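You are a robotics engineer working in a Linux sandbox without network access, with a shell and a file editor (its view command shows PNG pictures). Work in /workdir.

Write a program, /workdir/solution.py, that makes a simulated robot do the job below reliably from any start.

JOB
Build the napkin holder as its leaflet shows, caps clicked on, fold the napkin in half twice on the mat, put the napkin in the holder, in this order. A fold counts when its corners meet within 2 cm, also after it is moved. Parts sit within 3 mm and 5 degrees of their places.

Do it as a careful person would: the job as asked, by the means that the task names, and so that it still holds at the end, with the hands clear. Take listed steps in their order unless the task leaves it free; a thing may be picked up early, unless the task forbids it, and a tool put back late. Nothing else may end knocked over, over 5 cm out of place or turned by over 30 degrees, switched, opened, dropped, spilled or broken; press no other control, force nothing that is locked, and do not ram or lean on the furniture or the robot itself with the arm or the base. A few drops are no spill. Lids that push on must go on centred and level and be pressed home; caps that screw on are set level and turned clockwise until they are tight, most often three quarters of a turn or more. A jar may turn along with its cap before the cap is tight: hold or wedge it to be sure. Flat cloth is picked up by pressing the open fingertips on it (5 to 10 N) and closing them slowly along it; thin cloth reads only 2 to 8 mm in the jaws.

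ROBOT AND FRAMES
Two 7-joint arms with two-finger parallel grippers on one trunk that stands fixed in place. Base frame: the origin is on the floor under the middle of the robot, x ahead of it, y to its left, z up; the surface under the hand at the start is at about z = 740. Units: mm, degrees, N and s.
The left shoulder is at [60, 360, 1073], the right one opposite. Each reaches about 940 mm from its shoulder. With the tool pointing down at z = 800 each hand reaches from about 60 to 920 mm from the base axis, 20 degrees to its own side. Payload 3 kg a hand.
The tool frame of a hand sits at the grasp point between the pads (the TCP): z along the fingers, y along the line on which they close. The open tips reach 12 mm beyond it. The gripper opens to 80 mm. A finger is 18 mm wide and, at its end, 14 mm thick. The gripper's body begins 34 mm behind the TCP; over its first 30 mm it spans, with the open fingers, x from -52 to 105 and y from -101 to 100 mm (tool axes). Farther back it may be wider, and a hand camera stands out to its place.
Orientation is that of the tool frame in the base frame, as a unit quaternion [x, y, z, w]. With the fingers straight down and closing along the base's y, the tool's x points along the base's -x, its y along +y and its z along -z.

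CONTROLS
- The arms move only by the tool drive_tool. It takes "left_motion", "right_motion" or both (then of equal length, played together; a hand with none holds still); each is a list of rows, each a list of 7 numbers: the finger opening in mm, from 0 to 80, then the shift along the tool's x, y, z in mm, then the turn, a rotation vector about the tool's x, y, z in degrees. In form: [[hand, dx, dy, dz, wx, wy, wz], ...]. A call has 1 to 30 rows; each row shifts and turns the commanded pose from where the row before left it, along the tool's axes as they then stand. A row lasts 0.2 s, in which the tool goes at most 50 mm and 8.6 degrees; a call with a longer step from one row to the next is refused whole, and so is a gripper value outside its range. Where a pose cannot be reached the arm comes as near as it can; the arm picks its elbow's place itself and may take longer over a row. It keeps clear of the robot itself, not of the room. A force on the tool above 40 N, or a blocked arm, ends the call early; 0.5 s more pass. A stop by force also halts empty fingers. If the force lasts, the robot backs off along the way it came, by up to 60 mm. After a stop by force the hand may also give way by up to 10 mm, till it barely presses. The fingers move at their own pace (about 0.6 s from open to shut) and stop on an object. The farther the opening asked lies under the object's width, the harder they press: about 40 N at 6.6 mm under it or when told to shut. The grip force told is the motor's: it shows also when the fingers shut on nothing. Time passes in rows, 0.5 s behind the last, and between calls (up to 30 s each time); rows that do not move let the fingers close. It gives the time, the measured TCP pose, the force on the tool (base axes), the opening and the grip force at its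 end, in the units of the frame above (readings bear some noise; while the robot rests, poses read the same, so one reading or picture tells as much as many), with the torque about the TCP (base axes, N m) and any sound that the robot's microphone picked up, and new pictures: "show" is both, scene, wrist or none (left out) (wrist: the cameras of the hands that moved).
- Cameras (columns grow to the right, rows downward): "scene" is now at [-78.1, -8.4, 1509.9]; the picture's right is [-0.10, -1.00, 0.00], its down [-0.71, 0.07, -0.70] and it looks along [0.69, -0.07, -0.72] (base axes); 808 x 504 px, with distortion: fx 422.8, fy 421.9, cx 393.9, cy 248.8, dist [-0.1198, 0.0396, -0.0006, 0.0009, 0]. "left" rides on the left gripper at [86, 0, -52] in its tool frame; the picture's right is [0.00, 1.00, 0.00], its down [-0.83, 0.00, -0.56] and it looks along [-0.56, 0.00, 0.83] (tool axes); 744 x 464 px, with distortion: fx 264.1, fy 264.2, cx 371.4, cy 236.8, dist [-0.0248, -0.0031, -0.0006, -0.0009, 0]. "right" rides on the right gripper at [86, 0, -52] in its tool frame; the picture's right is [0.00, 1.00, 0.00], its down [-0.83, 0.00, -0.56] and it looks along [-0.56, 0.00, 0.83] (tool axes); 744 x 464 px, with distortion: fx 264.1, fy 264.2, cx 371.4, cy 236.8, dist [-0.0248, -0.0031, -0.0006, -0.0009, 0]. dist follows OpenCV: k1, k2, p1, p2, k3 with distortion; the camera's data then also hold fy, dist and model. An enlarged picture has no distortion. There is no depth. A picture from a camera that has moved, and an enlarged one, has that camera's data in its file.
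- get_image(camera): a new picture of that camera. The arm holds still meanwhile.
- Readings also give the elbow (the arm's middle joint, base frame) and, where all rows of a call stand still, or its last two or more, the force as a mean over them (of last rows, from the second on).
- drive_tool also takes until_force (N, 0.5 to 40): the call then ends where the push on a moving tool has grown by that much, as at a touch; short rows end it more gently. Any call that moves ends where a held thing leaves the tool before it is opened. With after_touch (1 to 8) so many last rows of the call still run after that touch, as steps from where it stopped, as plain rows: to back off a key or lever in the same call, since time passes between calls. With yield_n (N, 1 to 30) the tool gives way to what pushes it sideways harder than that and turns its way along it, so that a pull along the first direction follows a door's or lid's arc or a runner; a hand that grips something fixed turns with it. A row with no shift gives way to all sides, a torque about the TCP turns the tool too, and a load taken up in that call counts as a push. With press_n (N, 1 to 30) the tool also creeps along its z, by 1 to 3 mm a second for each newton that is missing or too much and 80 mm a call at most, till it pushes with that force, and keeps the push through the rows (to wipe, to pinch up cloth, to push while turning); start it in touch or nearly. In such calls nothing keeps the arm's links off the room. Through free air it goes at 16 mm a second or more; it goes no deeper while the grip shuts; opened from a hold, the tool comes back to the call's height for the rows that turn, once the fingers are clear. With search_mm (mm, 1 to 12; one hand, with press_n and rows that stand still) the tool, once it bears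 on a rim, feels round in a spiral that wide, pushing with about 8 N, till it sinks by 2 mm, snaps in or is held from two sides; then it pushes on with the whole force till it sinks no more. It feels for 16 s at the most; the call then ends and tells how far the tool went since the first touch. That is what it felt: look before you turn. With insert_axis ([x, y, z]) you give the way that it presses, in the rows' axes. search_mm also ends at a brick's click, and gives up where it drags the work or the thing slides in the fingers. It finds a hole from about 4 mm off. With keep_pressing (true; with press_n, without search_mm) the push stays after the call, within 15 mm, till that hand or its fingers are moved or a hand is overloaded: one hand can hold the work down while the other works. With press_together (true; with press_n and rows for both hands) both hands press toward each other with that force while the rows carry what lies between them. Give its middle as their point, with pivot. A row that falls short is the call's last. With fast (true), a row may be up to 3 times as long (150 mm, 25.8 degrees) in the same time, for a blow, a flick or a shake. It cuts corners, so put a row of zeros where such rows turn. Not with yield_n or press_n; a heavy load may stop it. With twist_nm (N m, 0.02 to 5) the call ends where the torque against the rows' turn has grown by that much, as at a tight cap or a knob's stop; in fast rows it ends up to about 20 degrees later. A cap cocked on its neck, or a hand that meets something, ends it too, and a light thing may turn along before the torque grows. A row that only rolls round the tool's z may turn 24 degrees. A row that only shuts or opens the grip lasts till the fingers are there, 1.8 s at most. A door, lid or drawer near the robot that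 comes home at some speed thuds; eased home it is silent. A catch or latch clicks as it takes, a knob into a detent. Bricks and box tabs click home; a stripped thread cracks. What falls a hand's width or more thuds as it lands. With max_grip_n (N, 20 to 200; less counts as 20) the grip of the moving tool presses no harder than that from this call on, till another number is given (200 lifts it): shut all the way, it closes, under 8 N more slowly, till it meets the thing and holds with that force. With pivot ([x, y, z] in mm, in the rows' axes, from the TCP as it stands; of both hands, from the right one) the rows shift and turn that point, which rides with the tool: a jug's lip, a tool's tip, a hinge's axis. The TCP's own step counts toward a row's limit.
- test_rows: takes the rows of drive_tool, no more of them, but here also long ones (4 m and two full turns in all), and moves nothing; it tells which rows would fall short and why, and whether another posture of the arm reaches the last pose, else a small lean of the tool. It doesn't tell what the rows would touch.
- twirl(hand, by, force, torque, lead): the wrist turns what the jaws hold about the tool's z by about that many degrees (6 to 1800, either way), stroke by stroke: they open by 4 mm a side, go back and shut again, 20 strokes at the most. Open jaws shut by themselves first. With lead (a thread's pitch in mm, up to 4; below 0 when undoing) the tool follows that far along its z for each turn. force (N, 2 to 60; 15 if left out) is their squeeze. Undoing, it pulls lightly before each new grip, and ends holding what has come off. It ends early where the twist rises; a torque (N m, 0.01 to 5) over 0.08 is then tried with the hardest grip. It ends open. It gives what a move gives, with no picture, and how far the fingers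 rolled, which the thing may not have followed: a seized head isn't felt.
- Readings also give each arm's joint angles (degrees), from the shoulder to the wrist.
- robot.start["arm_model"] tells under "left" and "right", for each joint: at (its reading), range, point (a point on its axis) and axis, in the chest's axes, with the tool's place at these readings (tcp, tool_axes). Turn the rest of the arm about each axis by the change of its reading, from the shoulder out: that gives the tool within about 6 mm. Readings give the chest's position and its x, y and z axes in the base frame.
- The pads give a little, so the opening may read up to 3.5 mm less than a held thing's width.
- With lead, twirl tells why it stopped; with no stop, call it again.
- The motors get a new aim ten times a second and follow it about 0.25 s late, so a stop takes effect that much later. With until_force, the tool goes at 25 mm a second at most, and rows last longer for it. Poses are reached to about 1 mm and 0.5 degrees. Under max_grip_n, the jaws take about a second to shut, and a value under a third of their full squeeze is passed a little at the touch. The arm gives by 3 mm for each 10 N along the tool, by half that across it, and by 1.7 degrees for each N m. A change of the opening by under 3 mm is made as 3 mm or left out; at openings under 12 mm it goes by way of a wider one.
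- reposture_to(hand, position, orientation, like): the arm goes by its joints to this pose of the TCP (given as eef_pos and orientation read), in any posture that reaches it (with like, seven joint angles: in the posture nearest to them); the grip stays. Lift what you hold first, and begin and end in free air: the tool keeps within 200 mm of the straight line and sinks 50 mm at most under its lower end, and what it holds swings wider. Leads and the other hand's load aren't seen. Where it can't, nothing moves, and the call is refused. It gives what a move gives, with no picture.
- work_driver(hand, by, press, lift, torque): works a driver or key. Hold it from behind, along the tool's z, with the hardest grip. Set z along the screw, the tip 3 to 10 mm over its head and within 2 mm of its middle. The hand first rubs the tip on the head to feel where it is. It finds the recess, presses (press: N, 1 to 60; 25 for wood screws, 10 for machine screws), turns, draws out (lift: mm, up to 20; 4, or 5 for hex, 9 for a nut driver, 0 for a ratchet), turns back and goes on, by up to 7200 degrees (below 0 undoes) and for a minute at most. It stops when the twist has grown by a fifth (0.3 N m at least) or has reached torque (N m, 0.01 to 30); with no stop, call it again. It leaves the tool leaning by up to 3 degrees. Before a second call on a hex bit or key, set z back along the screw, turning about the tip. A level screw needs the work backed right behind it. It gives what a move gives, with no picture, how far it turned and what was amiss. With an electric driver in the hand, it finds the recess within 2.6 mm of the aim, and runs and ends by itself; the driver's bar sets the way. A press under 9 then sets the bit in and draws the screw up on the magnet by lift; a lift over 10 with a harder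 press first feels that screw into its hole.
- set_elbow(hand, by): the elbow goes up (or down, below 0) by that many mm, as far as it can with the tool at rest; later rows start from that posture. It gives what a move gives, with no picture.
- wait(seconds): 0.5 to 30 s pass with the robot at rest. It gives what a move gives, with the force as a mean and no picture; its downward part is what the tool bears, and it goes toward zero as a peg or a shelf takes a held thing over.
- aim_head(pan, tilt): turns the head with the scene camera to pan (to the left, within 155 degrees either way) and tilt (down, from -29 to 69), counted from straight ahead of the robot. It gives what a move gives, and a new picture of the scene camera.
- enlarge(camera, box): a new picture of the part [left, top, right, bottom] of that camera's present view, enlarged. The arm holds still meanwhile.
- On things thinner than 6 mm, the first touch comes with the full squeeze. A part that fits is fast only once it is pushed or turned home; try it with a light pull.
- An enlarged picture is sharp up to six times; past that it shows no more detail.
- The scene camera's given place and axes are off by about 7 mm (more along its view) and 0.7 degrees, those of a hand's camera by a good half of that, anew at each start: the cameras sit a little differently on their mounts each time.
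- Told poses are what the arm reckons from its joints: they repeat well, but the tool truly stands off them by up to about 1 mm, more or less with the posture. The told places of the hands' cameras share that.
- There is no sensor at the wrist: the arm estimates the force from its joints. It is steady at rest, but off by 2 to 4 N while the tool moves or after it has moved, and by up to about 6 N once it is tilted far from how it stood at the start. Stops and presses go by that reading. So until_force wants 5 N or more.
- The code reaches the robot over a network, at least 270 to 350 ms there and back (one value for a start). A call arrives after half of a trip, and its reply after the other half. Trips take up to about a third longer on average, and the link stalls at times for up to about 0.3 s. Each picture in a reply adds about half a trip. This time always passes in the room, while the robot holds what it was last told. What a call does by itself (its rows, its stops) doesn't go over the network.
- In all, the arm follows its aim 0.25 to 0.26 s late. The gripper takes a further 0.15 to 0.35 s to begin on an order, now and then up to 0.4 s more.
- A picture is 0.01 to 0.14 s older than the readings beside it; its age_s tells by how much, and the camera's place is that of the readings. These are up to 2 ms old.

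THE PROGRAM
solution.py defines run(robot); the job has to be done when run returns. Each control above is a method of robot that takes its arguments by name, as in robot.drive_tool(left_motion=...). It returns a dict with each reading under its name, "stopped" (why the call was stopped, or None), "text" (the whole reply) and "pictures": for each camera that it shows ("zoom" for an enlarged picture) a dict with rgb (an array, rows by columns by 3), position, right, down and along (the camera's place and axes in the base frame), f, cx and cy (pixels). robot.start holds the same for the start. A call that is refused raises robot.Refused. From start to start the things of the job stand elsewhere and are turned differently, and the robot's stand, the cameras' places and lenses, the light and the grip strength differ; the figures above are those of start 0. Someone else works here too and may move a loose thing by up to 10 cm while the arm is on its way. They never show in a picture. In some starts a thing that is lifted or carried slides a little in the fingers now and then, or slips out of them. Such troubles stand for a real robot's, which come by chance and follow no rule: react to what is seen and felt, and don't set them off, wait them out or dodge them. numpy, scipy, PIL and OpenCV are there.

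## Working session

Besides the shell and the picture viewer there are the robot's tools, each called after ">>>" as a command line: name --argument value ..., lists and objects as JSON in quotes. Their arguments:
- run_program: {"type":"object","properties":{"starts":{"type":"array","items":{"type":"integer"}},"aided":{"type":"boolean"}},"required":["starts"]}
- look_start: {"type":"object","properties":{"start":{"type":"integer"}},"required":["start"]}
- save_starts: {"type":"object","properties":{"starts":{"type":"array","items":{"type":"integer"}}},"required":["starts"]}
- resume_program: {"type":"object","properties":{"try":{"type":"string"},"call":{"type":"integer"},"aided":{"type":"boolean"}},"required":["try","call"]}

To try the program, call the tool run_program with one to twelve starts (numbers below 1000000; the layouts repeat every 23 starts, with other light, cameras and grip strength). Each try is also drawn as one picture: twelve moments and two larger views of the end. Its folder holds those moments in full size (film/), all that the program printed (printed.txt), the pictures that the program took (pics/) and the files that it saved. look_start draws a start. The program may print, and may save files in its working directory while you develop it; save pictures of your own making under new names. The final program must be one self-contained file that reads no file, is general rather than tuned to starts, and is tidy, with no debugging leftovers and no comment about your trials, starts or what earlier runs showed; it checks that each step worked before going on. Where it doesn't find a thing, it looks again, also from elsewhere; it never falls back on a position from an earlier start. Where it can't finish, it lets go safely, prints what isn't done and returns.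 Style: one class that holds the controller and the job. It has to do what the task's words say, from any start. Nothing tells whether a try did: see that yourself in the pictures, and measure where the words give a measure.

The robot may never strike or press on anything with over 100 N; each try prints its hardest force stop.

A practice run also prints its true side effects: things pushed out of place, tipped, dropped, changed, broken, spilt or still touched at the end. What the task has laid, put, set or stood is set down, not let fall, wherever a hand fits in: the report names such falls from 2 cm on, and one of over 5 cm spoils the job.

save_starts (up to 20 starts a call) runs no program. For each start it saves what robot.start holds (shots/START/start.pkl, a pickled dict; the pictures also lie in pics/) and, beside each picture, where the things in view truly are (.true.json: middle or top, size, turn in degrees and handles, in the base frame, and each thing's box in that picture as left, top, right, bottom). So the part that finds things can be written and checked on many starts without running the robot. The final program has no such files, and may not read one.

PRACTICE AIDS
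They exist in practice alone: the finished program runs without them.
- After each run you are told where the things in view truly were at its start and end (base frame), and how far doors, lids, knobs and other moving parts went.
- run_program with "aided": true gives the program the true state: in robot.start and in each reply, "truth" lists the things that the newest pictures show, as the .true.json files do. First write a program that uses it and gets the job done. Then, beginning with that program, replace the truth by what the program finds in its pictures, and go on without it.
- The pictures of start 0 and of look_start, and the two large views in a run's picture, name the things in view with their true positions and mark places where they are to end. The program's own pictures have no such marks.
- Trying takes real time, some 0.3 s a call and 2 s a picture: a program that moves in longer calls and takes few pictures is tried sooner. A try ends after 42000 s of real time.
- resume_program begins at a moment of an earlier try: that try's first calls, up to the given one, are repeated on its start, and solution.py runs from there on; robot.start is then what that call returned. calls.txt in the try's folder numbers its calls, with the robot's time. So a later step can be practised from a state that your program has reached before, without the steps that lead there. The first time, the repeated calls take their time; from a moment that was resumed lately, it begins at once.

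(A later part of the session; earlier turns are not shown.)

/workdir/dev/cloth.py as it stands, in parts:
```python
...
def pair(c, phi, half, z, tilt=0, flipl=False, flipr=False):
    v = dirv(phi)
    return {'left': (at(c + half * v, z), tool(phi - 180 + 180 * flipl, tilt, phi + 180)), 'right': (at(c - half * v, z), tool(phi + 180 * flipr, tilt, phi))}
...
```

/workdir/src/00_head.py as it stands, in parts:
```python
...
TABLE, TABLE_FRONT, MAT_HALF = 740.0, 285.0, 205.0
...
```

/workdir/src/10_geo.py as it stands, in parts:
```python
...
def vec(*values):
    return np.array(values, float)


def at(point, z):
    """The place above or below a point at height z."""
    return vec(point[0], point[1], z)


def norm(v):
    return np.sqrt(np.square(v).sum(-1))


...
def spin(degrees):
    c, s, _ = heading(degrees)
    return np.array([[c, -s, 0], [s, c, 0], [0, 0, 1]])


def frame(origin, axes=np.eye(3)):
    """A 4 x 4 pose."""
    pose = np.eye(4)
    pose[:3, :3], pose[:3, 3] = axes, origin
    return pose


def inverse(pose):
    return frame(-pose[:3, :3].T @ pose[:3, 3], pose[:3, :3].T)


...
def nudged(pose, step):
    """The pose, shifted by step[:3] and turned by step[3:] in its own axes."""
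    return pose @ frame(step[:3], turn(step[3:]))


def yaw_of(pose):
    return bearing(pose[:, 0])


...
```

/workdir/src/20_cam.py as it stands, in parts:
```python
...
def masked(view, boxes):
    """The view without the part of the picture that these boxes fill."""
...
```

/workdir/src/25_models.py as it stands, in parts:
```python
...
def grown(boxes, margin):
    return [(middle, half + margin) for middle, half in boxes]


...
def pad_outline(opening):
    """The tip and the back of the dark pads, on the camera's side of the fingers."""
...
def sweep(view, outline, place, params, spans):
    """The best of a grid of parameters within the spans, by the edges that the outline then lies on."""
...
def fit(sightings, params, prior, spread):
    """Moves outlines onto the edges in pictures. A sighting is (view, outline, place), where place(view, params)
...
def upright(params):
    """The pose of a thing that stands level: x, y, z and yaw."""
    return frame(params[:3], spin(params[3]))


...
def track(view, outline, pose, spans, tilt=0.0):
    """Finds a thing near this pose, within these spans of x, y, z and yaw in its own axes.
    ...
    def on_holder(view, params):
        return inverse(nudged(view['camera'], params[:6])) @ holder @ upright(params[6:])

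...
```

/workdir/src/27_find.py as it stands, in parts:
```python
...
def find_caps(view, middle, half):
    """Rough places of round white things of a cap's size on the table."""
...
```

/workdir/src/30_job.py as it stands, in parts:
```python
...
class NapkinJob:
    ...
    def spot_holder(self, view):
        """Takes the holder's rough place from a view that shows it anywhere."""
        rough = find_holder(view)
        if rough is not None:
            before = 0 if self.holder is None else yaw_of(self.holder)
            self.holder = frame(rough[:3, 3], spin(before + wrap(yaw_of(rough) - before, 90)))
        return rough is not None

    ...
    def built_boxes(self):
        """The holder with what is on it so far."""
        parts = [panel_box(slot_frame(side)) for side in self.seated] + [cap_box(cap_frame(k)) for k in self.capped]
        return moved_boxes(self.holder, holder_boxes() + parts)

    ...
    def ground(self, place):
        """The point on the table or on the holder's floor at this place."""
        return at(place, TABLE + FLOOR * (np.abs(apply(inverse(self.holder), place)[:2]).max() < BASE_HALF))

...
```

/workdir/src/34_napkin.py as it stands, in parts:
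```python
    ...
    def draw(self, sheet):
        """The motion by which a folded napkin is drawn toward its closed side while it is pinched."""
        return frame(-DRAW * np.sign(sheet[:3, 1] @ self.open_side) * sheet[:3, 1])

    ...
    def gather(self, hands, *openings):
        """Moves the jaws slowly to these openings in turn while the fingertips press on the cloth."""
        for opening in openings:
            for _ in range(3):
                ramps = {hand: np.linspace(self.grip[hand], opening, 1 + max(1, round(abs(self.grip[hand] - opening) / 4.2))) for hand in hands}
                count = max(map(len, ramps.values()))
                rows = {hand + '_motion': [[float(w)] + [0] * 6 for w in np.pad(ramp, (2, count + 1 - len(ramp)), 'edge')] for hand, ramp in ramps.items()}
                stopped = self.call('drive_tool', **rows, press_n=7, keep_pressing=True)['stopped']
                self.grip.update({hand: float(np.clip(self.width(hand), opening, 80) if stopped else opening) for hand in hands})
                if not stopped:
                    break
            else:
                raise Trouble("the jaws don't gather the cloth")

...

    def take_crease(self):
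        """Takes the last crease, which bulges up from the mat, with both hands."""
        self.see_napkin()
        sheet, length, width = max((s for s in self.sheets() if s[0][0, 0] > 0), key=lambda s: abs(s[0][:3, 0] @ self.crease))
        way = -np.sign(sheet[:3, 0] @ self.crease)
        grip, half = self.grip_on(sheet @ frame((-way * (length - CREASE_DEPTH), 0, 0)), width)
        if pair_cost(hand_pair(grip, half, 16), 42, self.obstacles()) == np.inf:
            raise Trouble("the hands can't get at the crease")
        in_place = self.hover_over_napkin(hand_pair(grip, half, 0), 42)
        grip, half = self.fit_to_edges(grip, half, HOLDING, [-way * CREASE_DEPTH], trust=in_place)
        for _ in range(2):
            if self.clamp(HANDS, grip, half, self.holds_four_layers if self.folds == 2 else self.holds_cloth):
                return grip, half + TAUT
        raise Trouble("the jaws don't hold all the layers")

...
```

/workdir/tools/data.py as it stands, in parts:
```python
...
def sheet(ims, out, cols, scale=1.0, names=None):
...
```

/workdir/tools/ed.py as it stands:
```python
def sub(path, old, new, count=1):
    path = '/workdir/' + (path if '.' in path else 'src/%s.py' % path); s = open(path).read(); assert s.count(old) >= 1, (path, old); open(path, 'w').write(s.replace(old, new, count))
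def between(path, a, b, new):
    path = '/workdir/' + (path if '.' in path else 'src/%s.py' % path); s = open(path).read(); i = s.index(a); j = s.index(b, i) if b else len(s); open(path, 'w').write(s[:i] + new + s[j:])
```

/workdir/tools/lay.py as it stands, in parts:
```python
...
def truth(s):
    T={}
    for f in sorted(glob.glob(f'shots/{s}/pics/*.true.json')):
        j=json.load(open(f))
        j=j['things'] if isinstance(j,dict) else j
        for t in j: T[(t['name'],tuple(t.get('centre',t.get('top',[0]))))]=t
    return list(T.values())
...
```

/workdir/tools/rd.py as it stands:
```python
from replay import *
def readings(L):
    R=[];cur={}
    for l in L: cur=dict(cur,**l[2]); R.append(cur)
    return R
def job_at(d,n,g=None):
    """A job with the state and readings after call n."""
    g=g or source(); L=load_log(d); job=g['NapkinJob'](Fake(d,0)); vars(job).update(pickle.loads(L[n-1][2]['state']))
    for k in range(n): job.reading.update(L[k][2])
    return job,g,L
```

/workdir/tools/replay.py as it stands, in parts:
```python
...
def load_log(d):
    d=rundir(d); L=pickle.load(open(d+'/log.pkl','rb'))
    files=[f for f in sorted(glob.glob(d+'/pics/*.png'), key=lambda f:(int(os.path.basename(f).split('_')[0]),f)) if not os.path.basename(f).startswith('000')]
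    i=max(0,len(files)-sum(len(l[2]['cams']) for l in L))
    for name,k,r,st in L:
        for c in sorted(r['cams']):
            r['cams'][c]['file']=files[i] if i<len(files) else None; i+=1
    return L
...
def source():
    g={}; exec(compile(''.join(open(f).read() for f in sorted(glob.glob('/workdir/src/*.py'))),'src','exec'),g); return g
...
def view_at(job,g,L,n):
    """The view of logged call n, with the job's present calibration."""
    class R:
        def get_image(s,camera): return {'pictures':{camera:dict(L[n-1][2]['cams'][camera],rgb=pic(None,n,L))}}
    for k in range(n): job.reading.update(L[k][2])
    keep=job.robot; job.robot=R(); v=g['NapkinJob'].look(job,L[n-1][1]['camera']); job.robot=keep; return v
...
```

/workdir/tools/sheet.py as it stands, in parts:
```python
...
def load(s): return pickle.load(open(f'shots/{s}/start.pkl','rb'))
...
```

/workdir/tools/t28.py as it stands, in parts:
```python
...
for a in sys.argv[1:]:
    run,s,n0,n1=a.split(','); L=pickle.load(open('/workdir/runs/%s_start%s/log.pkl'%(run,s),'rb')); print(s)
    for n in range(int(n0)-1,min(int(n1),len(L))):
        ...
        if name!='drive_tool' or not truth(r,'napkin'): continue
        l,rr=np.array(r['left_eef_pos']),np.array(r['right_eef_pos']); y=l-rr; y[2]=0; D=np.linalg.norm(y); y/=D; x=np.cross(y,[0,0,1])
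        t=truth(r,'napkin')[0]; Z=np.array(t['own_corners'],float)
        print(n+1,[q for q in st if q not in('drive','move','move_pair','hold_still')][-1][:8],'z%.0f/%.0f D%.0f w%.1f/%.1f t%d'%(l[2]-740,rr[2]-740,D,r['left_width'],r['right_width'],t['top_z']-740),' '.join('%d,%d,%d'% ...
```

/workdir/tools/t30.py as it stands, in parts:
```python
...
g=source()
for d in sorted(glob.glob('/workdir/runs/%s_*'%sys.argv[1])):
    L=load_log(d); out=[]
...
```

View /workdir/v/a.png

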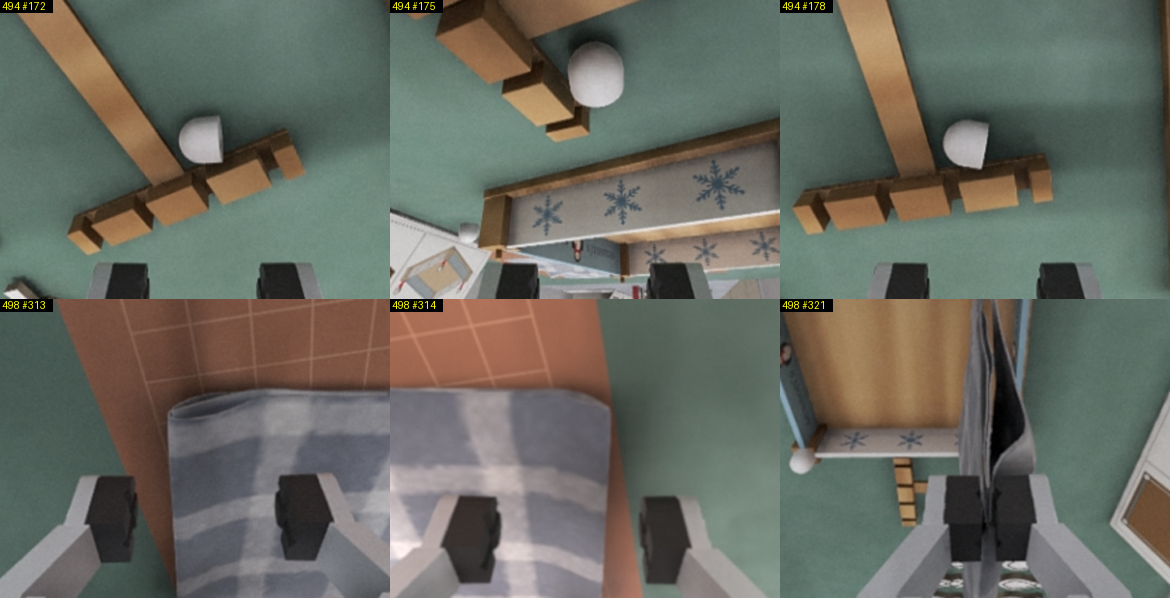

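```bash
cd /workdir/tools; cat > t32.py <<'E'
from rd import *
import sys
rows=[]
for run in sys.argv[1:]:
  for d in sorted(glob.glob('/workdir/runs/%s_*'%run)):
    L=pickle.load(open(d+'/log.pkl','rb'))
    for n,(name,k,r,st) in enumerate(L):
        if name=='drive_tool' and st[-1]=='clamp' and st[-2]=='take_crease' and truth(r,'napkin'):
            def Z(r):
                l,rr=np.array(r['left_eef_pos']),np.array(r['right_eef_pos']); y=l-rr; y[2]=0; y/=np.linalg.norm(y); x=np.cross(y,[0,0,1])
                t=truth(r,'napkin')[0]; P=np.array(t['own_corners'],float)-l; return np.abs(P@x),P@y,t['top_z']-740
            a,ya,t=Z(L[n-1][2]); b,_,_=Z(r)
            rows.append(((b-a)[0],'%s #%d z%.1f/%.1f t%d x%s y%d d%s w%.1f'%(d[-12:].replace('start',''),n+1,L[n-1][2]['left_eef_pos'][2]-740,r['left_eef_pos'][2]-740,t,np.round(a).astype(int),ya[0],np.round(b-a).astype(int),r['left_width']))); break
for _,s in sorted(rows)[:14]+sorted(rows)[14::3]: print(s)
print(len(rows))
E
python t32.py 243 244 245 249 250
```

```text
250_498 #317 z17.9/18.3 t14 x[158 153 155 154] y8 d[-26  -6  -7  -8] w3.9
243_479 #1165 z18.2/18.7 t28 x[134 147 156 154] y28 d[-22  -4  -7  -8] w3.2
244_460 #123 z17.7/18.1 t16 x[161 144 153 156] y11 d[-10  -5  -5  -9] w4.6
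245_476 #129 z18.4/18.6 t17 x[160 147 157 157] y9 d[-10  -5  -6  -8] w4.2
243_474 #360 z18.6/19.4 t17 x[160 151 159 157] y10 d[-9 -7 -9 -9] w4.0
250_493 #320 z17.9/18.6 t16 x[161 153 160 157] y8 d[-9 -8 -9 -9] w4.6
243_482 #382 z18.0/17.9 t16 x[161 154 159 157] y8 d[-9 -8 -7 -8] w5.1
243_475 #327 z18.4/18.8 t16 x[161 153 158 157] y8 d[-9 -7 -7 -8] w5.3
250_481 #313 z18.1/18.8 t16 x[161 154 157 156] y8 d[-9 -7 -8 -9] w4.2
244_480 #130 z17.9/18.2 t16 x[161 143 158 156] y12 d[-9 -4 -5 -7] w4.4
243_480 #325 z17.9/18.4 t18 x[161 144 156 157] y9 d[-8 -6 -5 -7] w3.6
249_465 #112 z18.0/18.5 t16 x[160 151 155 156] y6 d[-8 -5 -6 -9] w4.3
250_491 #334 z17.6/18.6 t15 x[160 150 157 155] y8 d[-8 -5 -6 -6] w4.4
249_487 #139 z17.6/18.3 t16 x[160 152 159 158] y6 d[-8 -7 -8 -9] w4.4
245_463 #132 z17.9/18.5 t16 x[160 153 157 157] y11 d[-8 -7 -7 -8] w4.4
249_479 #125 z18.3/18.6 t16 x[159 151 156 155] y9 d[-7 -5 -5 -7] w4.3
244_479 #124 z17.8/18.0 t18 x[159 141 155 156] y9 d[-7 -3 -4 -7] w3.8
243_473 #308 z17.9/18.3 t17 x[159 150 155 155] y5 d[-7 -5 -5 -6] w4.7
249_467 #125 z17.7/18.1 t15 x[159 152 157 156] y5 d[-7 -5 -5 -7] w5.0
243_478 #312 z18.7/19.0 t17 x[159 148 155 155] y13 d[-6 -3 -4 -6] w4.4
249_461 #128 z18.4/18.7 t19 x[158 149 156 156] y6 d[-6 -4 -5 -7] w4.2
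244_471 #123 z17.7/18.4 t17 x[158 148 154 155] y12 d[-5 -2 -3 -6] w4.8
249_483 #123 z17.4/18.3 t18 x[158 153 155 155] y7 d[-5 -6 -6 -6] w4.9
245_470 #127 z18.1/18.2 t17 x[157 146 156 153] y10 d[-5 -2 -5 -6] w4.6
250_497 #316 z17.8/19.0 t15 x[157 151 156 153] y10 d[-5 -4 -6 -5] w4.6
244_477 #127 z18.6/18.9 t18 x[158 143 151 152] y10 d[-5 -1 -1 -3] w4.1
243_471 #385 z17.9/18.2 t16 x[158 150 155 154] y12 d[-4 -3 -3 -5] w4.8
249_484 #134 z17.7/18.0 t17 x[156 147 153 154] y12 d[-4 -2 -2 -5] w4.2
55
```

```bash
cd /workdir/tools; cat > t33.py <<'E'
from rd import *
import sys
d='/workdir/runs/'+sys.argv[1]
for n in map(int,sys.argv[2].split(',')):
    job,g,L=job_at(d,n); v=view_at(job,g,L,n); globals().update({k:g[k] for k in 'track frame spin lying_cap_outline cap_outline yaw_of find_caps masked grown stands_out_white'.split()})
    v=masked(v,grown(job.built_boxes()[1:],1)); rough=find_caps(v,v['tool'][:2,3],40)[0]; out=[]
    for outline,yaw,span in [(cap_outline,0,0)]+[(lying_cap_outline,y,15) for y in range(0,360,30)]:
        pose,s=track(v,outline,frame(job.ground(rough),spin(yaw)),(6,6,0.3,span)); out.append('%d:%.2f'%(yaw_of(pose),s))
    print(n,'tool yaw %d'%yaw_of(v['tool']),*out)
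E
python t33.py 250_start494 172,175,178,181,184; grep -n "^def fit" -A48 ../src/25_models.py | cut -d- -f2-; grep -n "def finger_boxes" -A42 ../src/*.py | cut -d- -f3- | cut -c1-220; grep -n "^def crowding" -A12 ../src/*.py | cut -d- -f3-
```

```text
172 tool yaw 160 0:0.52 -5:0.50 49:0.60 51:0.63 71:0.52 140:0.53 159:0.62 171:0.58 -136:0.68 -105:0.97 -105:0.97 -82:0.67 -6:0.48
175 tool yaw -106 0:0.42 4:0.53 27:0.55 72:0.73 76:0.78 112:0.63 152:0.65 178:0.82 -130:0.50 -128:0.48 -105:0.48 -35:0.63 -26:0.72
178 tool yaw 177 0:0.65 -7:0.45 23:0.42 70:0.60 83:0.43 136:0.45 165:0.57 169:0.55 -129:0.65 -99:0.97 -99:0.97 -81:0.65 -4:0.47
181 tool yaw -99 0:0.55 -18:0.63 45:0.53 71:0.75 83:0.83 115:0.65 152:0.72 -178:0.83 -169:0.50 -106:0.57 -107:0.57 -34:0.60 -20:0.70
184 tool yaw -97 0:0.83 -6:0.53 12:0.62 67:0.63 91:0.57 143:0.65 152:0.60 179:0.52 -169:0.55 -102:1.00 -103:1.00 -40:0.60 -16:0.53
179:def fit(sightings, params, prior, spread):
    """Moves outlines onto the edges in pictures. A sighting is (view, outline, place), where place(view, params)
    gives the outline's pose in the camera's frame; the parameters are expected within `spread` of `prior`.
    Returns the parameters and, for the worst sighting, the share of its outline that lies on an edge."""
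    params, spread = np.array(params, float), np.array(spread, float)
    for width in (3, 2.5, 2, 1.5, 1.2, 1, 1, 1):
        rows, targets, support = [np.diag(1 / spread)], [(prior - params) / spread], []
        for view, outline, place in sightings:
            points, _, normals, offsets, edges = edge_profiles(view, outline, place(view, params), np.ceil(2 * width) + 1)
            if len(points) < 10:
                return params, 0.0
            crest = np.zeros_like(edges)
            crest[:, 1:-1] = edges[:, 1:-1] * (edges[:, 1:-1] >= np.maximum(edges[:, :-2], edges[:, 2:]))
            best = np.clip((np.sqrt(crest) * np.exp(-(offsets / width) ** 2 / 4)).argmax(1), 1, len(offsets) - 2)
            before, top, after = (edges[np.arange(len(best)), best + k] for k in (-1, 0, 1))
            offset = offsets[best] + np.clip(0.25 * (after - before) / (2 * top - before - after + 1e-6), -0.5, 0.5)
            weight = np.clip((top - 4) / 10, 0, 1) / (1 + (2 * offset / width) ** 2)
            rows.append(normal_shifts(view, place, params, points, normals) * weight[:, None])
            targets.append(offset * weight)
            support.append(np.mean((top > 5) & (np.abs(offset) < 1.2)))
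        params = params + np.linalg.lstsq(np.vstack(rows), np.concatenate(targets), rcond=None)[0]
    return params, min(support)


def upright(params):
    """The pose of a thing that stands level: x, y, z and yaw."""
    return frame(params[:3], spin(params[3]))


def levelled(pose, z):
    return frame(at(pose[:3, 3], z), spin(yaw_of(pose)))


def track(view, outline, pose, spans, tilt=0.0):
    """Finds a thing near this pose, within these spans of x, y, z and yaw in its own axes.
    Returns its pose and the share of its outline that the picture bears out."""
    def place(view, step):
        return inverse(view['camera']) @ nudged(pose, step)
    spans = vec(*spans[:3], 0, 0, spans[3])
    step = sweep(view, outline, place, np.zeros(6), spans)
    step = sweep(view, outline, place, step, spans / 3)
    spread = spans / 2 + (0, 0, 0, tilt, tilt, 0) + 1e-3
    step, support = fit([(view, outline, place)], step, step * (1, 1, 0, 0, 0, 1), spread)
    return nudged(pose, step), support


def calibrate(view, holder, outline):
    """Where a hand's camera truly sits, from a view of the holder that also shows the pads.
    Returns the correction to the camera's pose, the holder's pose and the support."""
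../src/25_models.py:5:def finger_boxes(opening):
    gap = opening / 2
    return [box(np.eye(4), x, (side * gap, side * (gap + thick)), z) for side in (1, -1)
            for x, thick, z in (((-9, 9), 14, (2, 12)), ((-10, 10), 20, (-13, 2)), ((-11, 11), 26, (-34, -13)))]


def hand_boxes(opening):
    """Fingers, body, camera and wrist in the tool's frame."""
    origin = np.eye(4)
    camera = frame((90, 0, -63), turn((0, -34, 0)))
    return finger_boxes(opening) + [
        box(origin, (-22, 22), (-101, 101), (-60, -34)), box(origin, (-32, 32), (-104, 104), (-100, -60)),
        box(origin, (-52, 0), (-18, 18), (-80, -41)), box(camera, (-15, 15), (-22, 22), (-14, 14)),
        box(origin, (0, 85), (-15, 15), (-95, -62)), box(origin, (-46, 46), (-46, 46), (-260, -100))]


def grown(boxes, margin):
    return [(middle, half + margin) for middle, half in boxes]


ENDS = (np.eye(4), frame((0, 0, 0), spin(180)))
ON_ITS_SIDE = frame((-CAP_HIGH / 2, 0, CAP_RADIUS), turn((0, 90, 0)))


def post_frame(corner):
    """A post's place on the holder, with x and y pointing outward."""
    return frame((0, 0, 0), spin(90 * corner)) @ frame((POST_AT, POST_AT, 0))


def slot_frame(side):
    """Where a seated panel stands on the holder, with x along it."""
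    return frame((0, 0, 0), spin(90 * side)) @ frame((POST_AT, 0, FLOOR), spin(90))


def prism_edges(pose, corners, bottom, top):
    ring = list(zip(corners, corners[1:] + corners[:1]))
    edges = [((*a, z), (*b, z)) for a, b in ring for z in (bottom, top)] + [((*a, bottom), (*a, top)) for a in corners]
    return [apply(pose, edge) for edge in edges]


def rectangle(x, y):
    return [(x, y), (-x, y), (-x, -y), (x, -y)]

../src/28_arm.py:78:def crowding(pose, opening, obstacles):
    """A cost that grows as the hand at this pose nears the obstacles."""
    distances, origin = room_around_hand(opening)
    room = ndimage.map_coordinates(distances, ((apply(inverse(pose), obstacles) - origin) / 4).T, order=1, cval=99).min(initial=99)
    return np.inf if room < 2 else (max(0, 14 - room) / 3) ** 2


def cheapest(options, extra_cost, enough=12):
    """Of (cost, option) pairs, the one that costs least with its extra cost. That is only worked out
    where it can matter, and only till there are enough workable options."""
    best = (np.inf, None)
    for cost, option in sorted(options, key=lambda pair: pair[0]):
        if cost >= best[0] or not enough:
```

```bash
cd /workdir/runs/250_start489; grep -n "TROUBLE" spy.txt | cut -c1-100; awk '/TROUBLE the holder/{c++} c<1' spy.txt | tail -62 | cut -c1-150 | head -34
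```

```text
36:#29    TROUBLE the holder isn't found
67:#53    TROUBLE the holder isn't found
112:#88    TROUBLE the panel doesn't go into its slots
138:#107    TROUBLE the panel doesn't go into its slots
164:#126    TROUBLE the panel doesn't go into its slots
180:#138    TROUBLE the panel has shifted in the fingers
288:#232    TROUBLE the panel doesn't go into its slots
316:#253    TROUBLE the panel doesn't go into its slots
342:#272    TROUBLE the panel doesn't go into its slots
368:#291    TROUBLE the panel doesn't go into its slots
480:#389    TROUBLE the panel doesn't go into its slots
507:#409    TROUBLE the panel doesn't go into its slots
523:#421    TROUBLE the panel has shifted in the fingers
539:#433    TROUBLE the panel has shifted in the fingers
#1 park>travel  r [479.3, -700.8, 1020.6] w79.9 F[-2, 0, 0]
#2 park>swing_elbow hand=right position=[479.3, -700.8, 1020.6] orientation=[0.0, 1.0, 0.001, 0.0] like=[-49.603631758609836, 35.0, 15.0, 124.0, -9.0,
#3 park>travel  l [480.5, 700.3, 1021.1] w79.9 F[0, 1, 1]
#4 park>swing_elbow hand=left position=[480.5, 700.3, 1021.1] orientation=[-0.001, 1.0, -0.001, -0.001] like=[-49.48236964706658, 35.0, 15.0, 123.8, -
#5 measure_holder>overviews pan=0 tilt=47
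#6 measure_holder>overviews camera=scene
#7 views>travel  l [595.1, -108.0, 928.6] w79.9 F[2, 2, 0]
#8 measure_holder>views camera=left
#8    track calibrate sup 0.87 step [-1.22 -1.1  -1.78  0.    0.   -0.98]
#9 park>travel  l [474.9, 700.5, 1017.7] w79.9 F[0, 1, 1]
#10 park>travel  l [480.4, 699.0, 1019.6] w79.9 F[-1, 1, 0]
#11 park>swing_elbow hand=left position=[480.4, 699.0, 1019.6] orientation=[0.002, 1.0, 0.003, -0.001] like=[-49.38183243065185, 35.0, 15.0, 124.2, -9
#12 views>travel  r [600.9, -97.7, 930.0] w79.9 F[1, 0, -3]
#13 measure_holder>views camera=right
#13    track calibrate sup 0.88 step [-2.02 -0.38  5.79  0.    0.    1.52]
#14 views>travel  r [569.9, -101.7, 1000.9] w79.9 F[1, -1, 0]
#15 measure_holder>views camera=right
#15    track calibrate sup 0.87 step [-2.12  0.77  4.73  0.    0.    1.47]
#16 park>travel  r [479.4, -699.7, 1020.6] w79.9 F[-1, 1, 0]
#17 park>swing_elbow hand=right position=[479.4, -699.7, 1020.6] orientation=[-0.001, 1.0, 0.001, 0.0] like=[-49.50631765639172, 35.0, 15.0, 124.1, -9
#18 measure_holder>overviews pan=0 tilt=47
#19 measure_holder>overviews camera=scene
#20 views>travel  r [595.0, -108.2, 929.6] w79.9 F[-1, -2, 0]
#21 measure_holder>views camera=right
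#21    track calibrate sup 0.87 step [-1.96  0.36  5.06  0.    0.    1.48]
#22 views>travel  r [590.6, -98.2, 929.7] w79.9 F[1, -2, 1]
#23 measure_holder>views camera=right
#23    track calibrate sup 0.89 step [-1.94  0.19  5.62  0.    0.   -1.5 ]
#24 park>travel  r [479.8, -700.6, 1018.5] w79.9 F[0, 0, 1]
#25 park>swing_elbow hand=right position=[479.8, -700.6, 1018.5] orientation=[0.0, 1.0, 0.001, -0.004] like=[-49.55375811929035, 35.0, 15.0, 123.8, -9
#26 measure_holder>overviews pan=0 tilt=47
#27 measure_holder>overviews camera=scene
#28 views>travel  r [595.5, -108.2, 930.8] w79.9 F[1, 0, -1]
#29 measure_holder>views camera=right
```

```bash
cd /workdir/tools; sed -n '/^def calibrate/,$p;/^def sweep/,/^def fit/p;/^def pad_outline/,/^def cap_outline/p' ../src/25_models.py; cat > t34.py <<'E'
from rd import *
import sys
ims=[];labs=[]
for a in sys.argv[1:]:
    run,n=a.split(','); n=int(n); d='/workdir/runs/'+run
    job,g,L=job_at(d,n); job.mount={}; v=view_at(job,g,L,n); job.spot_holder(v)
    m,p,s=g['calibrate'](v,job.holder,g['holder_outline'](set(),set())); print(a,m,'%.2f'%s,p[:3,3],truth(L[n-1][2],'holder')[0]['centre'])
    v2=dict(v,camera=g['nudged'](v['camera'],m),covered=v['body'])
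    ims.append(draw(g,v2,g['pad_outline'](v['opening']),v['tool'],2)[560:800,380:1110]); labs.append(a)
sheet(ims,'/workdir/v/a.png',2,1.0,labs)
E
grep -n "^def " ../src/25_models.py | cut -d'(' -f1 | tr '\n' ' '; grep -n "calibrate" ../runs/250_start489/spy.txt | tail -2;  python - <<'E'
from rd import *
job,g,L=job_at('/workdir/runs/250_start489',100); print(job.mount)
E
```

```text
def pad_outline(opening):
    """The tip and the back of the dark pads, on the camera's side of the fingers."""
    edges = []
    for side in (1, -1):
        corner = vec(8.9, side * (opening / 2 + 9.3), 9.2)
        edges += [np.array([corner, corner - (0, 0, 14)]), np.array([corner, corner - (0, side * 9, 0)])] * 6
    return edge_outline(edges, [])


def cap_outline(eye):
def sweep(view, outline, place, params, spans):
    """The best of a grid of parameters within the spans, by the edges that the outline then lies on."""
    points, _, normals, offsets, edges = edge_profiles(view, outline, place(view, params), 40)
    if len(points) < 10:
        return params
    edges = ndimage.maximum_filter1d(np.tanh(edges / 15), 3, axis=1)
    shifts = normal_shifts(view, place, params, points, normals)
    counts = np.clip(np.ceil(spans * np.percentile(np.abs(shifts), 80, axis=0) / 2), 0, 8).astype(int)
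    grid = np.array(list(itertools.product(*(np.linspace(-s, s, 2 * n + 1) * (n > 0) for s, n in zip(spans, counts)))))
    index = np.clip(np.round((grid @ shifts.T - offsets[0]) * 2), 0, len(offsets) - 1).astype(int)
    return params + grid[edges[np.arange(len(points)), index].sum(1).argmax()]


def fit(sightings, params, prior, spread):
def calibrate(view, holder, outline):
    """Where a hand's camera truly sits, from a view of the holder that also shows the pads.
    Returns the correction to the camera's pose, the holder's pose and the support."""
    def on_holder(view, params):
        return inverse(nudged(view['camera'], params[:6])) @ holder @ upright(params[6:])

    def on_tool(view, params):
        return inverse(nudged(view['camera'], params[:6])) @ view['tool']

    def mount_for(xy):
        return np.r_[at(xy, TABLE - holder[2, 3]) @ view['camera'][:3, :3], 0, 0, 0]

    holder, _ = track(view, outline, holder, (20, 20, 16, 4))
    bare, pads = dict(view, covered=view['covered'] * 0), pad_outline(view['opening'])
    xy = sweep(bare, pads, lambda view, xy: on_tool(view, mount_for(xy)), np.zeros(2), vec(10, 10))
    params = np.r_[mount_for(xy), np.zeros(4)]
    holder = raised(shifted(holder, at(xy, 0)), TABLE)
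    params, support = fit([(view, outline, on_holder), (bare, pads, on_tool)], params, np.zeros(10),
                          (4, 4, 8, 0.5, 0.5, 0.5, 20, 20, 2, 5))
    return params[:6], holder @ upright(params[6:]), support
5:def finger_boxes 11:def hand_boxes 21:def grown 29:def post_frame 34:def slot_frame 39:def prism_edges 45:def rectangle 49:def panel_box 53:def cap_box 57:def cap_frame 61:def holder_boxes 70:def edge_outline 87:def holder_outline 102:def panel_outline 109:def pad_outline 118:def cap_outline 133:def lying_cap_outline 141:def edge_profiles 159:def normal_shifts 166:def sweep 179:def fit 203:def upright 208:def levelled 212:def track 225:def calibrate 78:#62    track calibrate sup 0.87 step [-1.85 -0.13  5.65  0.    0.    1.53]
81:#64    track calibrate sup 0.87 step [-2.12  0.82  4.69  0.    0.    1.5 ]
{'left': array([-2.37, -0.19, -0.49, -0.19, -0.19,  0.34]), 'right': array([ 0.53,  5.71, 11.14, -0.24, -0.32, -0.27])}
```

```bash
cd /workdir/tools; python t34.py 250_start489,8 250_start489,13 250_start489,21 250_start489,64
```

```text
250_start489,8 [-2.37 -0.19 -0.49 -0.19 -0.19  0.34] 0.88 [619.86 -94.22 738.98] [620.0, -95.0, 768.0]
250_start489,13 [ 5.82  5.48 10.59 -0.26 -0.22 -0.65] 0.67 [618.55 -89.5  740.2 ] [620.0, -95.0, 768.0]
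250_start489,21 [ 7.77  6.   11.   -0.28 -0.09 -0.75] 0.33 [618.93 -86.6  739.71] [620.0, -95.0, 768.0]
250_start489,64 [ 0.53  5.71 11.14 -0.24 -0.32 -0.27] 0.87 [620.03 -94.35 739.38] [620.0, -95.0, 768.0]
```

View /workdir/v/a.png

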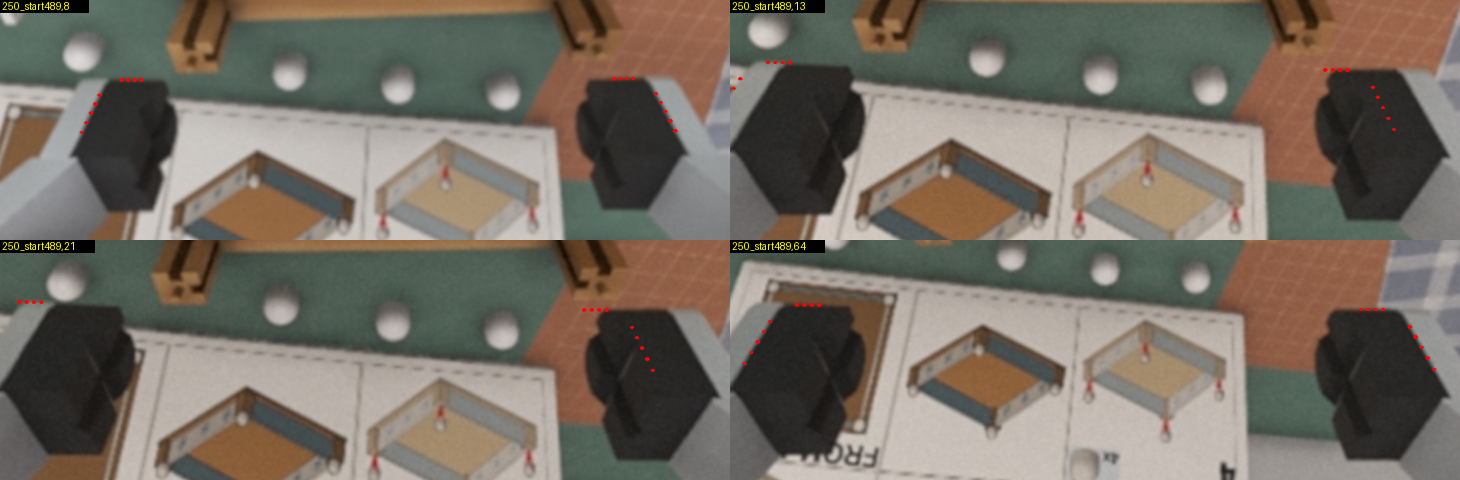

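```bash
cd /workdir/runs/250_start489; sed -n '96,112p;124,138p;176,180p' spy.txt | cut -c1-170; grep -c "" spy.txt; grep -n "slot_in>\?.* until_force" spy.txt | cut -c1-110; grep "locate_held" spy.txt | head -32 | cut -c1-100 | awk 'NR%2==0'
```

```text
#77 fit_panel>pick  r [626.7, -332.1, 821.9] w18.1 F[0, 0, 1]
#78 fit_panel>pick until_force=9 r [626.2, -332.0, 776.3] w18.1 F[0, 0, 0]
#79 take>set_grip  r [626.2, -332.0, 776.4] w5.9 F[0, 0, 0]
#80 pick>rise  r [626.6, -332.1, 849.3] w5.9 F[0, -1, 0]
#81 line_up>travel  r [509.6, -134.1, 858.7] w5.9 F[1, -1, 1]
#82 slot_in>line_up camera=right
#82    track locate_held sup 0.97 step [-1.6   0.45  0.06  0.06  0.02  0.11]
#82    track track_holder sup 0.95 step [-0.02  0.48 -0.3   0.06 -0.16  0.05]
#83 line_up>travel  r [509.3, -134.3, 828.3] w5.9 F[-1, -2, 1]
#84 slot_in>line_up camera=right
#84    track locate_held sup 0.97 step [-1.6   0.18  0.08  0.06  0.03  0.08]
#84    track track_holder sup 0.95 step [-0.08 -0.11 -0.32  0.13 -0.13 -0.03]
#85 slot_in>settle  r [509.1, -131.5, 829.8] w5.9 F[-1, -1, 1]
#86 fit_panel>slot_in  r [512.5, -132.0, 812.1] w5.9 F[-1, -2, 4]
#87 fit_panel>slot_in  r [514.2, -132.5, 808.2] w5.9 F[-1, -4, 4]
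#88 fit_panel>slot_in until_force=10 r [514.3, -133.2, 796.0] w5.9 F[-2, 0, 0] STOP stopped in row 6 (right hand): the force on the tool changed by as much as was asked; 
#88    TROUBLE the panel doesn't go into its slots
#98 take>set_grip  r [611.8, -125.7, 780.2] w5.9 F[1, 1, 1]
#99 regrip_panel>rise  r [611.3, -126.5, 850.1] w5.9 F[0, 0, -2]
#100 line_up>travel  r [507.7, -131.3, 858.5] w5.9 F[1, 0, 0]
#101 slot_in>line_up camera=right
#101    track locate_held sup 0.89 step [-1.6   0.23  0.04  0.02  0.05  0.02]
#101    track track_holder sup 0.97 step [-0.39  0.48 -0.51  0.08 -0.18  0.04]
#102 line_up>travel  r [507.7, -131.6, 829.2] w5.9 F[2, -1, 1]
#103 slot_in>line_up camera=right
#103    track locate_held sup 0.84 step [-1.6  -0.27  0.17 -0.    0.09  0.03]
#103    track track_holder sup 0.97 step [-0.27 -0.06 -0.15  0.09 -0.12 -0.01]
#104 slot_in>settle  r [506.9, -129.9, 828.4] w5.9 F[0, -1, -1]
#105 fit_panel>slot_in  r [511.1, -129.9, 811.0] w5.9 F[-3, 0, -1]
#106 fit_panel>slot_in  r [512.3, -129.7, 809.2] w5.9 F[0, -1, 1]
#107 fit_panel>slot_in until_force=10 r [512.8, -129.3, 794.4] w5.9 F[-2, -1, 0] STOP stopped in row 6 (right hand): the force on the tool changed by as much as was asked
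#107    TROUBLE the panel doesn't go into its slots
#136 regrip_panel>rise  r [615.4, -109.0, 849.5] w5.9 F[-1, -1, 0]
#137 line_up>travel  r [512.0, -134.4, 859.2] w5.9 F[1, 1, 0]
#138 slot_in>line_up camera=right
#138    track locate_held sup 0.36 step [ 1.2   0.4  -0.04  0.   -0.01  0.38]
#138    TROUBLE the panel has shifted in the fingers
922
111:#88 fit_panel>slot_in until_force=10 r [514.3, -133.2, 796.0] w5.9 F[-2, 0, 0] STOP stopped in row 6 (righ
137:#107 fit_panel>slot_in until_force=10 r [512.8, -129.3, 794.4] w5.9 F[-2, -1, 0] STOP stopped in row 6 (ri
163:#126 fit_panel>slot_in until_force=10 r [514.3, -125.2, 791.6] w5.9 F[-1, -1, 2] STOP stopped in row 6 (ri
256:#207 fit_panel>slot_in until_force=10 r [516.0, -118.8, 780.4] w5.9 F[-3, 1, 6]
287:#232 fit_panel>slot_in until_force=10 r [732.3, -89.8, 796.2] w5.9 F[0, -1, 3] STOP stopped in row 6 (righ
315:#253 fit_panel>slot_in until_force=10 r [732.1, -87.2, 794.5] w5.9 F[-1, 2, 1] STOP stopped in row 7 (righ
341:#272 fit_panel>slot_in until_force=10 r [735.9, -84.2, 792.1] w5.9 F[-1, -1, 1] STOP stopped in row 7 (rig
367:#291 fit_panel>slot_in until_force=10 r [739.3, -81.4, 789.5] w5.9 F[-1, 1, 2] STOP stopped in row 8 (righ
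451:#367 fit_panel>slot_in until_force=10 r [743.5, -78.5, 780.7] w5.9 F[-1, 2, 1]
479:#389 fit_panel>slot_in until_force=10 r [625.9, -185.7, 795.2] w5.9 F[0, 0, 2] STOP stopped in row 6 (righ
506:#409 fit_panel>slot_in until_force=10 r [628.7, -187.0, 794.1] w5.9 F[-2, 1, 2] STOP stopped in row 7 (rig
610:#496 fit_panel>slot_in until_force=10 r [633.1, -184.3, 780.2] w5.9 F[0, 1, 5]
650:#525 fit_panel>slot_in until_force=10 r [607.0, 33.7, 780.1] w5.9 F[0, 1, 4]
#84    track locate_held sup 0.97 step [-1.6   0.18  0.08  0.06  0.03  0.08]
#103    track locate_held sup 0.84 step [-1.6  -0.27  0.17 -0.    0.09  0.03]
#122    track locate_held sup 0.78 step [-1.6   0.22  0.    0.03  0.01  0.06]
#201    track locate_held sup 1.00 step [-1.6  -0.03  0.01  0.02  0.01 -0.21]
#224    track locate_held sup 1.00 step [-1.6   0.23 -0.07  0.03 -0.03 -0.4 ]
#245    track locate_held sup 0.97 step [-1.6   1.07 -0.03 -0.   -0.01  0.18]
#266    track locate_held sup 0.82 step [-1.6   1.12  0.05 -0.04  0.01 -0.08]
#285    track locate_held sup 0.79 step [-1.6   0.83 -0.06 -0.02  0.   -0.35]
#360    track locate_held sup 1.00 step [-1.6  -0.28  0.01  0.01  0.04 -0.15]
#383    track locate_held sup 1.00 step [-1.6  -0.04 -0.06  0.03 -0.05  0.34]
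#402    track locate_held sup 0.84 step [-1.6  -0.49 -0.02 -0.03 -0.04 -0.34]
#421    track locate_held sup 0.03 step [-1.6  -1.07 -0.    0.    0.   -0.53]
#488    track locate_held sup 0.95 step [-1.6  -0.25  0.02 -0.01 -0.04 -0.51]
#512    track locate_held sup 1.00 step [-1.6  -1.13  0.12  0.04  0.04 -0.36]
#519    track locate_held sup 0.92 step [-1.6   0.03  0.04 -0.02 -0.01  0.01]
#539    track locate_held sup 0.60 step [-0.84 -0.4  -0.    0.    0.    0.  ]
```

```bash
cd /workdir/tools; for d in ../runs/250_* ../runs/243_*; do echo ${d: -3} $(grep -A1 "slot_in>line_up" $d/spy.txt | grep "locate_held" | head -8 | sed 's/.*\[ *//' | awk '{print $1}'); done | paste - -; cat > t35.py <<'E'
from rd import *
import sys
for a in sys.argv[1:]:
    d='/workdir/runs/'+a; L=load_log(d); g=source(); out=[]
    for n,(name,k,r,st) in enumerate(L):
        if name=='get_image' and st[-3:-1]==['slot_in','line_up'] and len(out)<10:
            job,g,_=job_at(d,n+1,g); v=view_at(job,g,L,n+1); pose=v['tool']@job.held[k['camera']]
            P,s=g['track'](dict(v,covered=v['body']),g['panel_outline'](whole=True),pose,(1.2,0.8,1,0.4),tilt=0.4); out.append('%.2f'%(g['inverse'](pose)@P)[0,3])
    print(a,*out)
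E
python - <<'E'
from ed import *
sub('25_models', "    return params + grid[edges[np.arange(len(points)), index].sum(1).argmax()]", "    return params + grid[(edges[np.arange(len(points)), index].sum(1) - 0.6 * norm(grid / (spans + 1e-6))).argmax()]")
sub('25_models', '''by the edges that the outline then lies on."""''', '''by the edges that the outline then lies on.
    Of equally good ones, the nearest."""''')
E
python t35.py 250_start489 250_start488 250_start491
```

```text
481 0.18 -0.38 -0.01 0.01 0.56 0.17 0.88 0.18	488 -0.48 0.18 -0.6 -0.12 0.19 0.23 0.15 -0.08
489 -1.6 -1.6 -1.6 -1.6 -0.8 -1.6 1.2 -1.6	491 0.67 0.17 0.72 0.32 1.2 -0.42 0.54 0.05
492 -0.06 -0.07 0.26 0.2 0.04 -0.08 2.37 -0.03	493 0.04 0.11 0.53 0.11 -0.22 0.31 0.25 0.67
494 0.29 0.17 0.27 0.29 -0.23 0.14 -0.7 0.23	495 0.74 0.38 -0.2 0.23 0.36 0.13 0.1 0.13
496 0.43 -0.16 -0.17 -0.04 0.08 -0.17 0.12 -0.	497 -0.92 -1.6 -0.66 0.2 -0.42 0.3 0.48 -0.15
498 -0.15 -0.06 -0.04 0.17 0.48 -0.28 0.36 0.3	499 0.09 0.05 -0.16 -0.03 -0.32 0.05 -1.09 0.38
471 -0.46 0.83 -0.9 0.34 -0.12 0.43 1.02 0.29	472 0.05 -0.05 -0.38 -0.03 0.27 -0.34 -0.12 0.27
473 -0.02 0.21 0.05 -0.04 -0.09 0.21 -0.17 0.16	474 0.47 -0.43 0.65 -0.14 -0.45 -0.05 0.95 -0.05
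475 0.08 0.09 0.75 -0.11 0.39 0.38 0.34 0.23	476 0.64 0.01 -1.6 0.2 -0.26 0.44 -0.44 0.23
477 -0.52 0.43 -0.16 0.26 -0.04 -0.13 0.2 0.22	478 0.21 0.06 -0.17 0.41 -0.07 0.11 0.17 0.05
479 -1.34 1.05 -0.43 0.14 1.2 -0.6 0. 0.2	480 -0.42 0.28 -0.57 0.57 0.36 -0.17 0.9 0.1
481 -0.1 0.28 -0.3 0.2 -0.09 0.38 0.04 0.63	482 -0.15 0.43 1.4 -0.91 -0.68 0.44 -0.15 -0.17
250_start489 0.00 0.00 0.00 0.00 -0.00 0.00 1.20 -0.00 -0.00 -0.00
250_start488 -0.48 0.18 -0.61 -0.12 0.18 0.23 0.14 -0.08 0.84 -0.01
250_start491 0.68 0.17 0.72 0.32 1.18 -0.42 0.54 0.05
```

```bash
cd /workdir/tools; python - <<'E'
from ed import *
between('25_models', "    def on_holder(view, params):", None, '''    def on_holder(view, params):
        return inverse(nudged(view['camera'], params[:6])) @ upright(params[6:])

    def on_tool(view, params):
        return inverse(nudged(view['camera'], params[:6])) @ view['tool']

    def guess(xy):
        shift = at(xy, TABLE - holder[2, 3])
        return np.r_[shift @ view['camera'][:3, :3], 0, 0, 0, holder[:3, 3] + shift, yaw_of(holder)]

    holder, _ = track(view, outline, holder, (20, 20, 16, 4))
    bare, pads, fits = dict(view, covered=view['covered'] * 0), pad_outline(view['opening']), []
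    for ahead in (0, -9, 9):
        params = guess(sweep(bare, pads, lambda view, xy: on_tool(view, guess(xy)), vec(ahead, 0), vec(7, 11)))
        fits.append(fit([(view, outline, on_holder), (bare, pads, on_tool)], params, np.r_[np.zeros(6), params[6:]],
                        (4, 4, 8, 0.5, 0.5, 0.5, 20, 20, 2, 5)))
    params, support = max(fits, key=lambda pair: pair[1])
    return params[:6], upright(params[6:]), support
''')
E
cat > t36.py <<'E'
from rd import *
import sys
from multiprocessing import Pool
def one(d):
    cv2.setNumThreads(1); g=source(); L=load_log(d); out=[]
    try: final=pickle.loads(L[-1][2]['state'])['mount']
    except Exception: return []
    for n,(name,k,r,st) in enumerate(L[:70]):
        if name=='get_image' and 'measure_holder' in st and k['camera']!='scene' and k['camera'] not in pickle.loads(r['state'])['mount']:
            job,g,_=job_at(d,n+1,g); v=view_at(job,g,L,n+1)
            if not job.spot_holder(v): continue
            m,p,s=g['calibrate'](v,job.holder,g['holder_outline'](set(),set())); out.append((d[-12:],n+1,round(s,2),round(float(np.abs(m-final[k['camera']])[:3].max()),2),np.round(m[:3],1)))
    return out
with Pool(8) as P: R=sum(P.map(one,[d for run in sys.argv[1:] for d in glob.glob('/workdir/runs/%s_*'%run)]),[])
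print(len(R),'std',np.std([r[4] for r in R],0))
for r in R:
    if r[2]<0.8 or r[3]>0.4: print(*r)
E
OMP_NUM_THREADS=1 python t36.py 250 249 245 243 240; tail -c 200 ../src/25_models.py | cat -A | tail -2; head -3 ../src/27_find.py
```

```text
131 std [2.37 2.78 6.06]
250_start489 15 0.87 0.47 [ 0.5  5.9 10.7]
250_start489 29 0.89 0.49 [ 0.4  6.1 10.6]
250_start489 37 0.89 0.98 [ 1.5  5.9 11. ]
250_start489 39 0.88 0.51 [ 0.4  6.  10.6]
250_start489 45 0.89 0.51 [ 1.   5.8 11.1]
250_start489 62 0.89 0.47 [ 1.   5.7 10.9]
    params, support = max(fits, key=lambda pair: pair[1])$
    return params[:6], upright(params[6:]), support$


# ---------------------------------------------------------------- finding things
```

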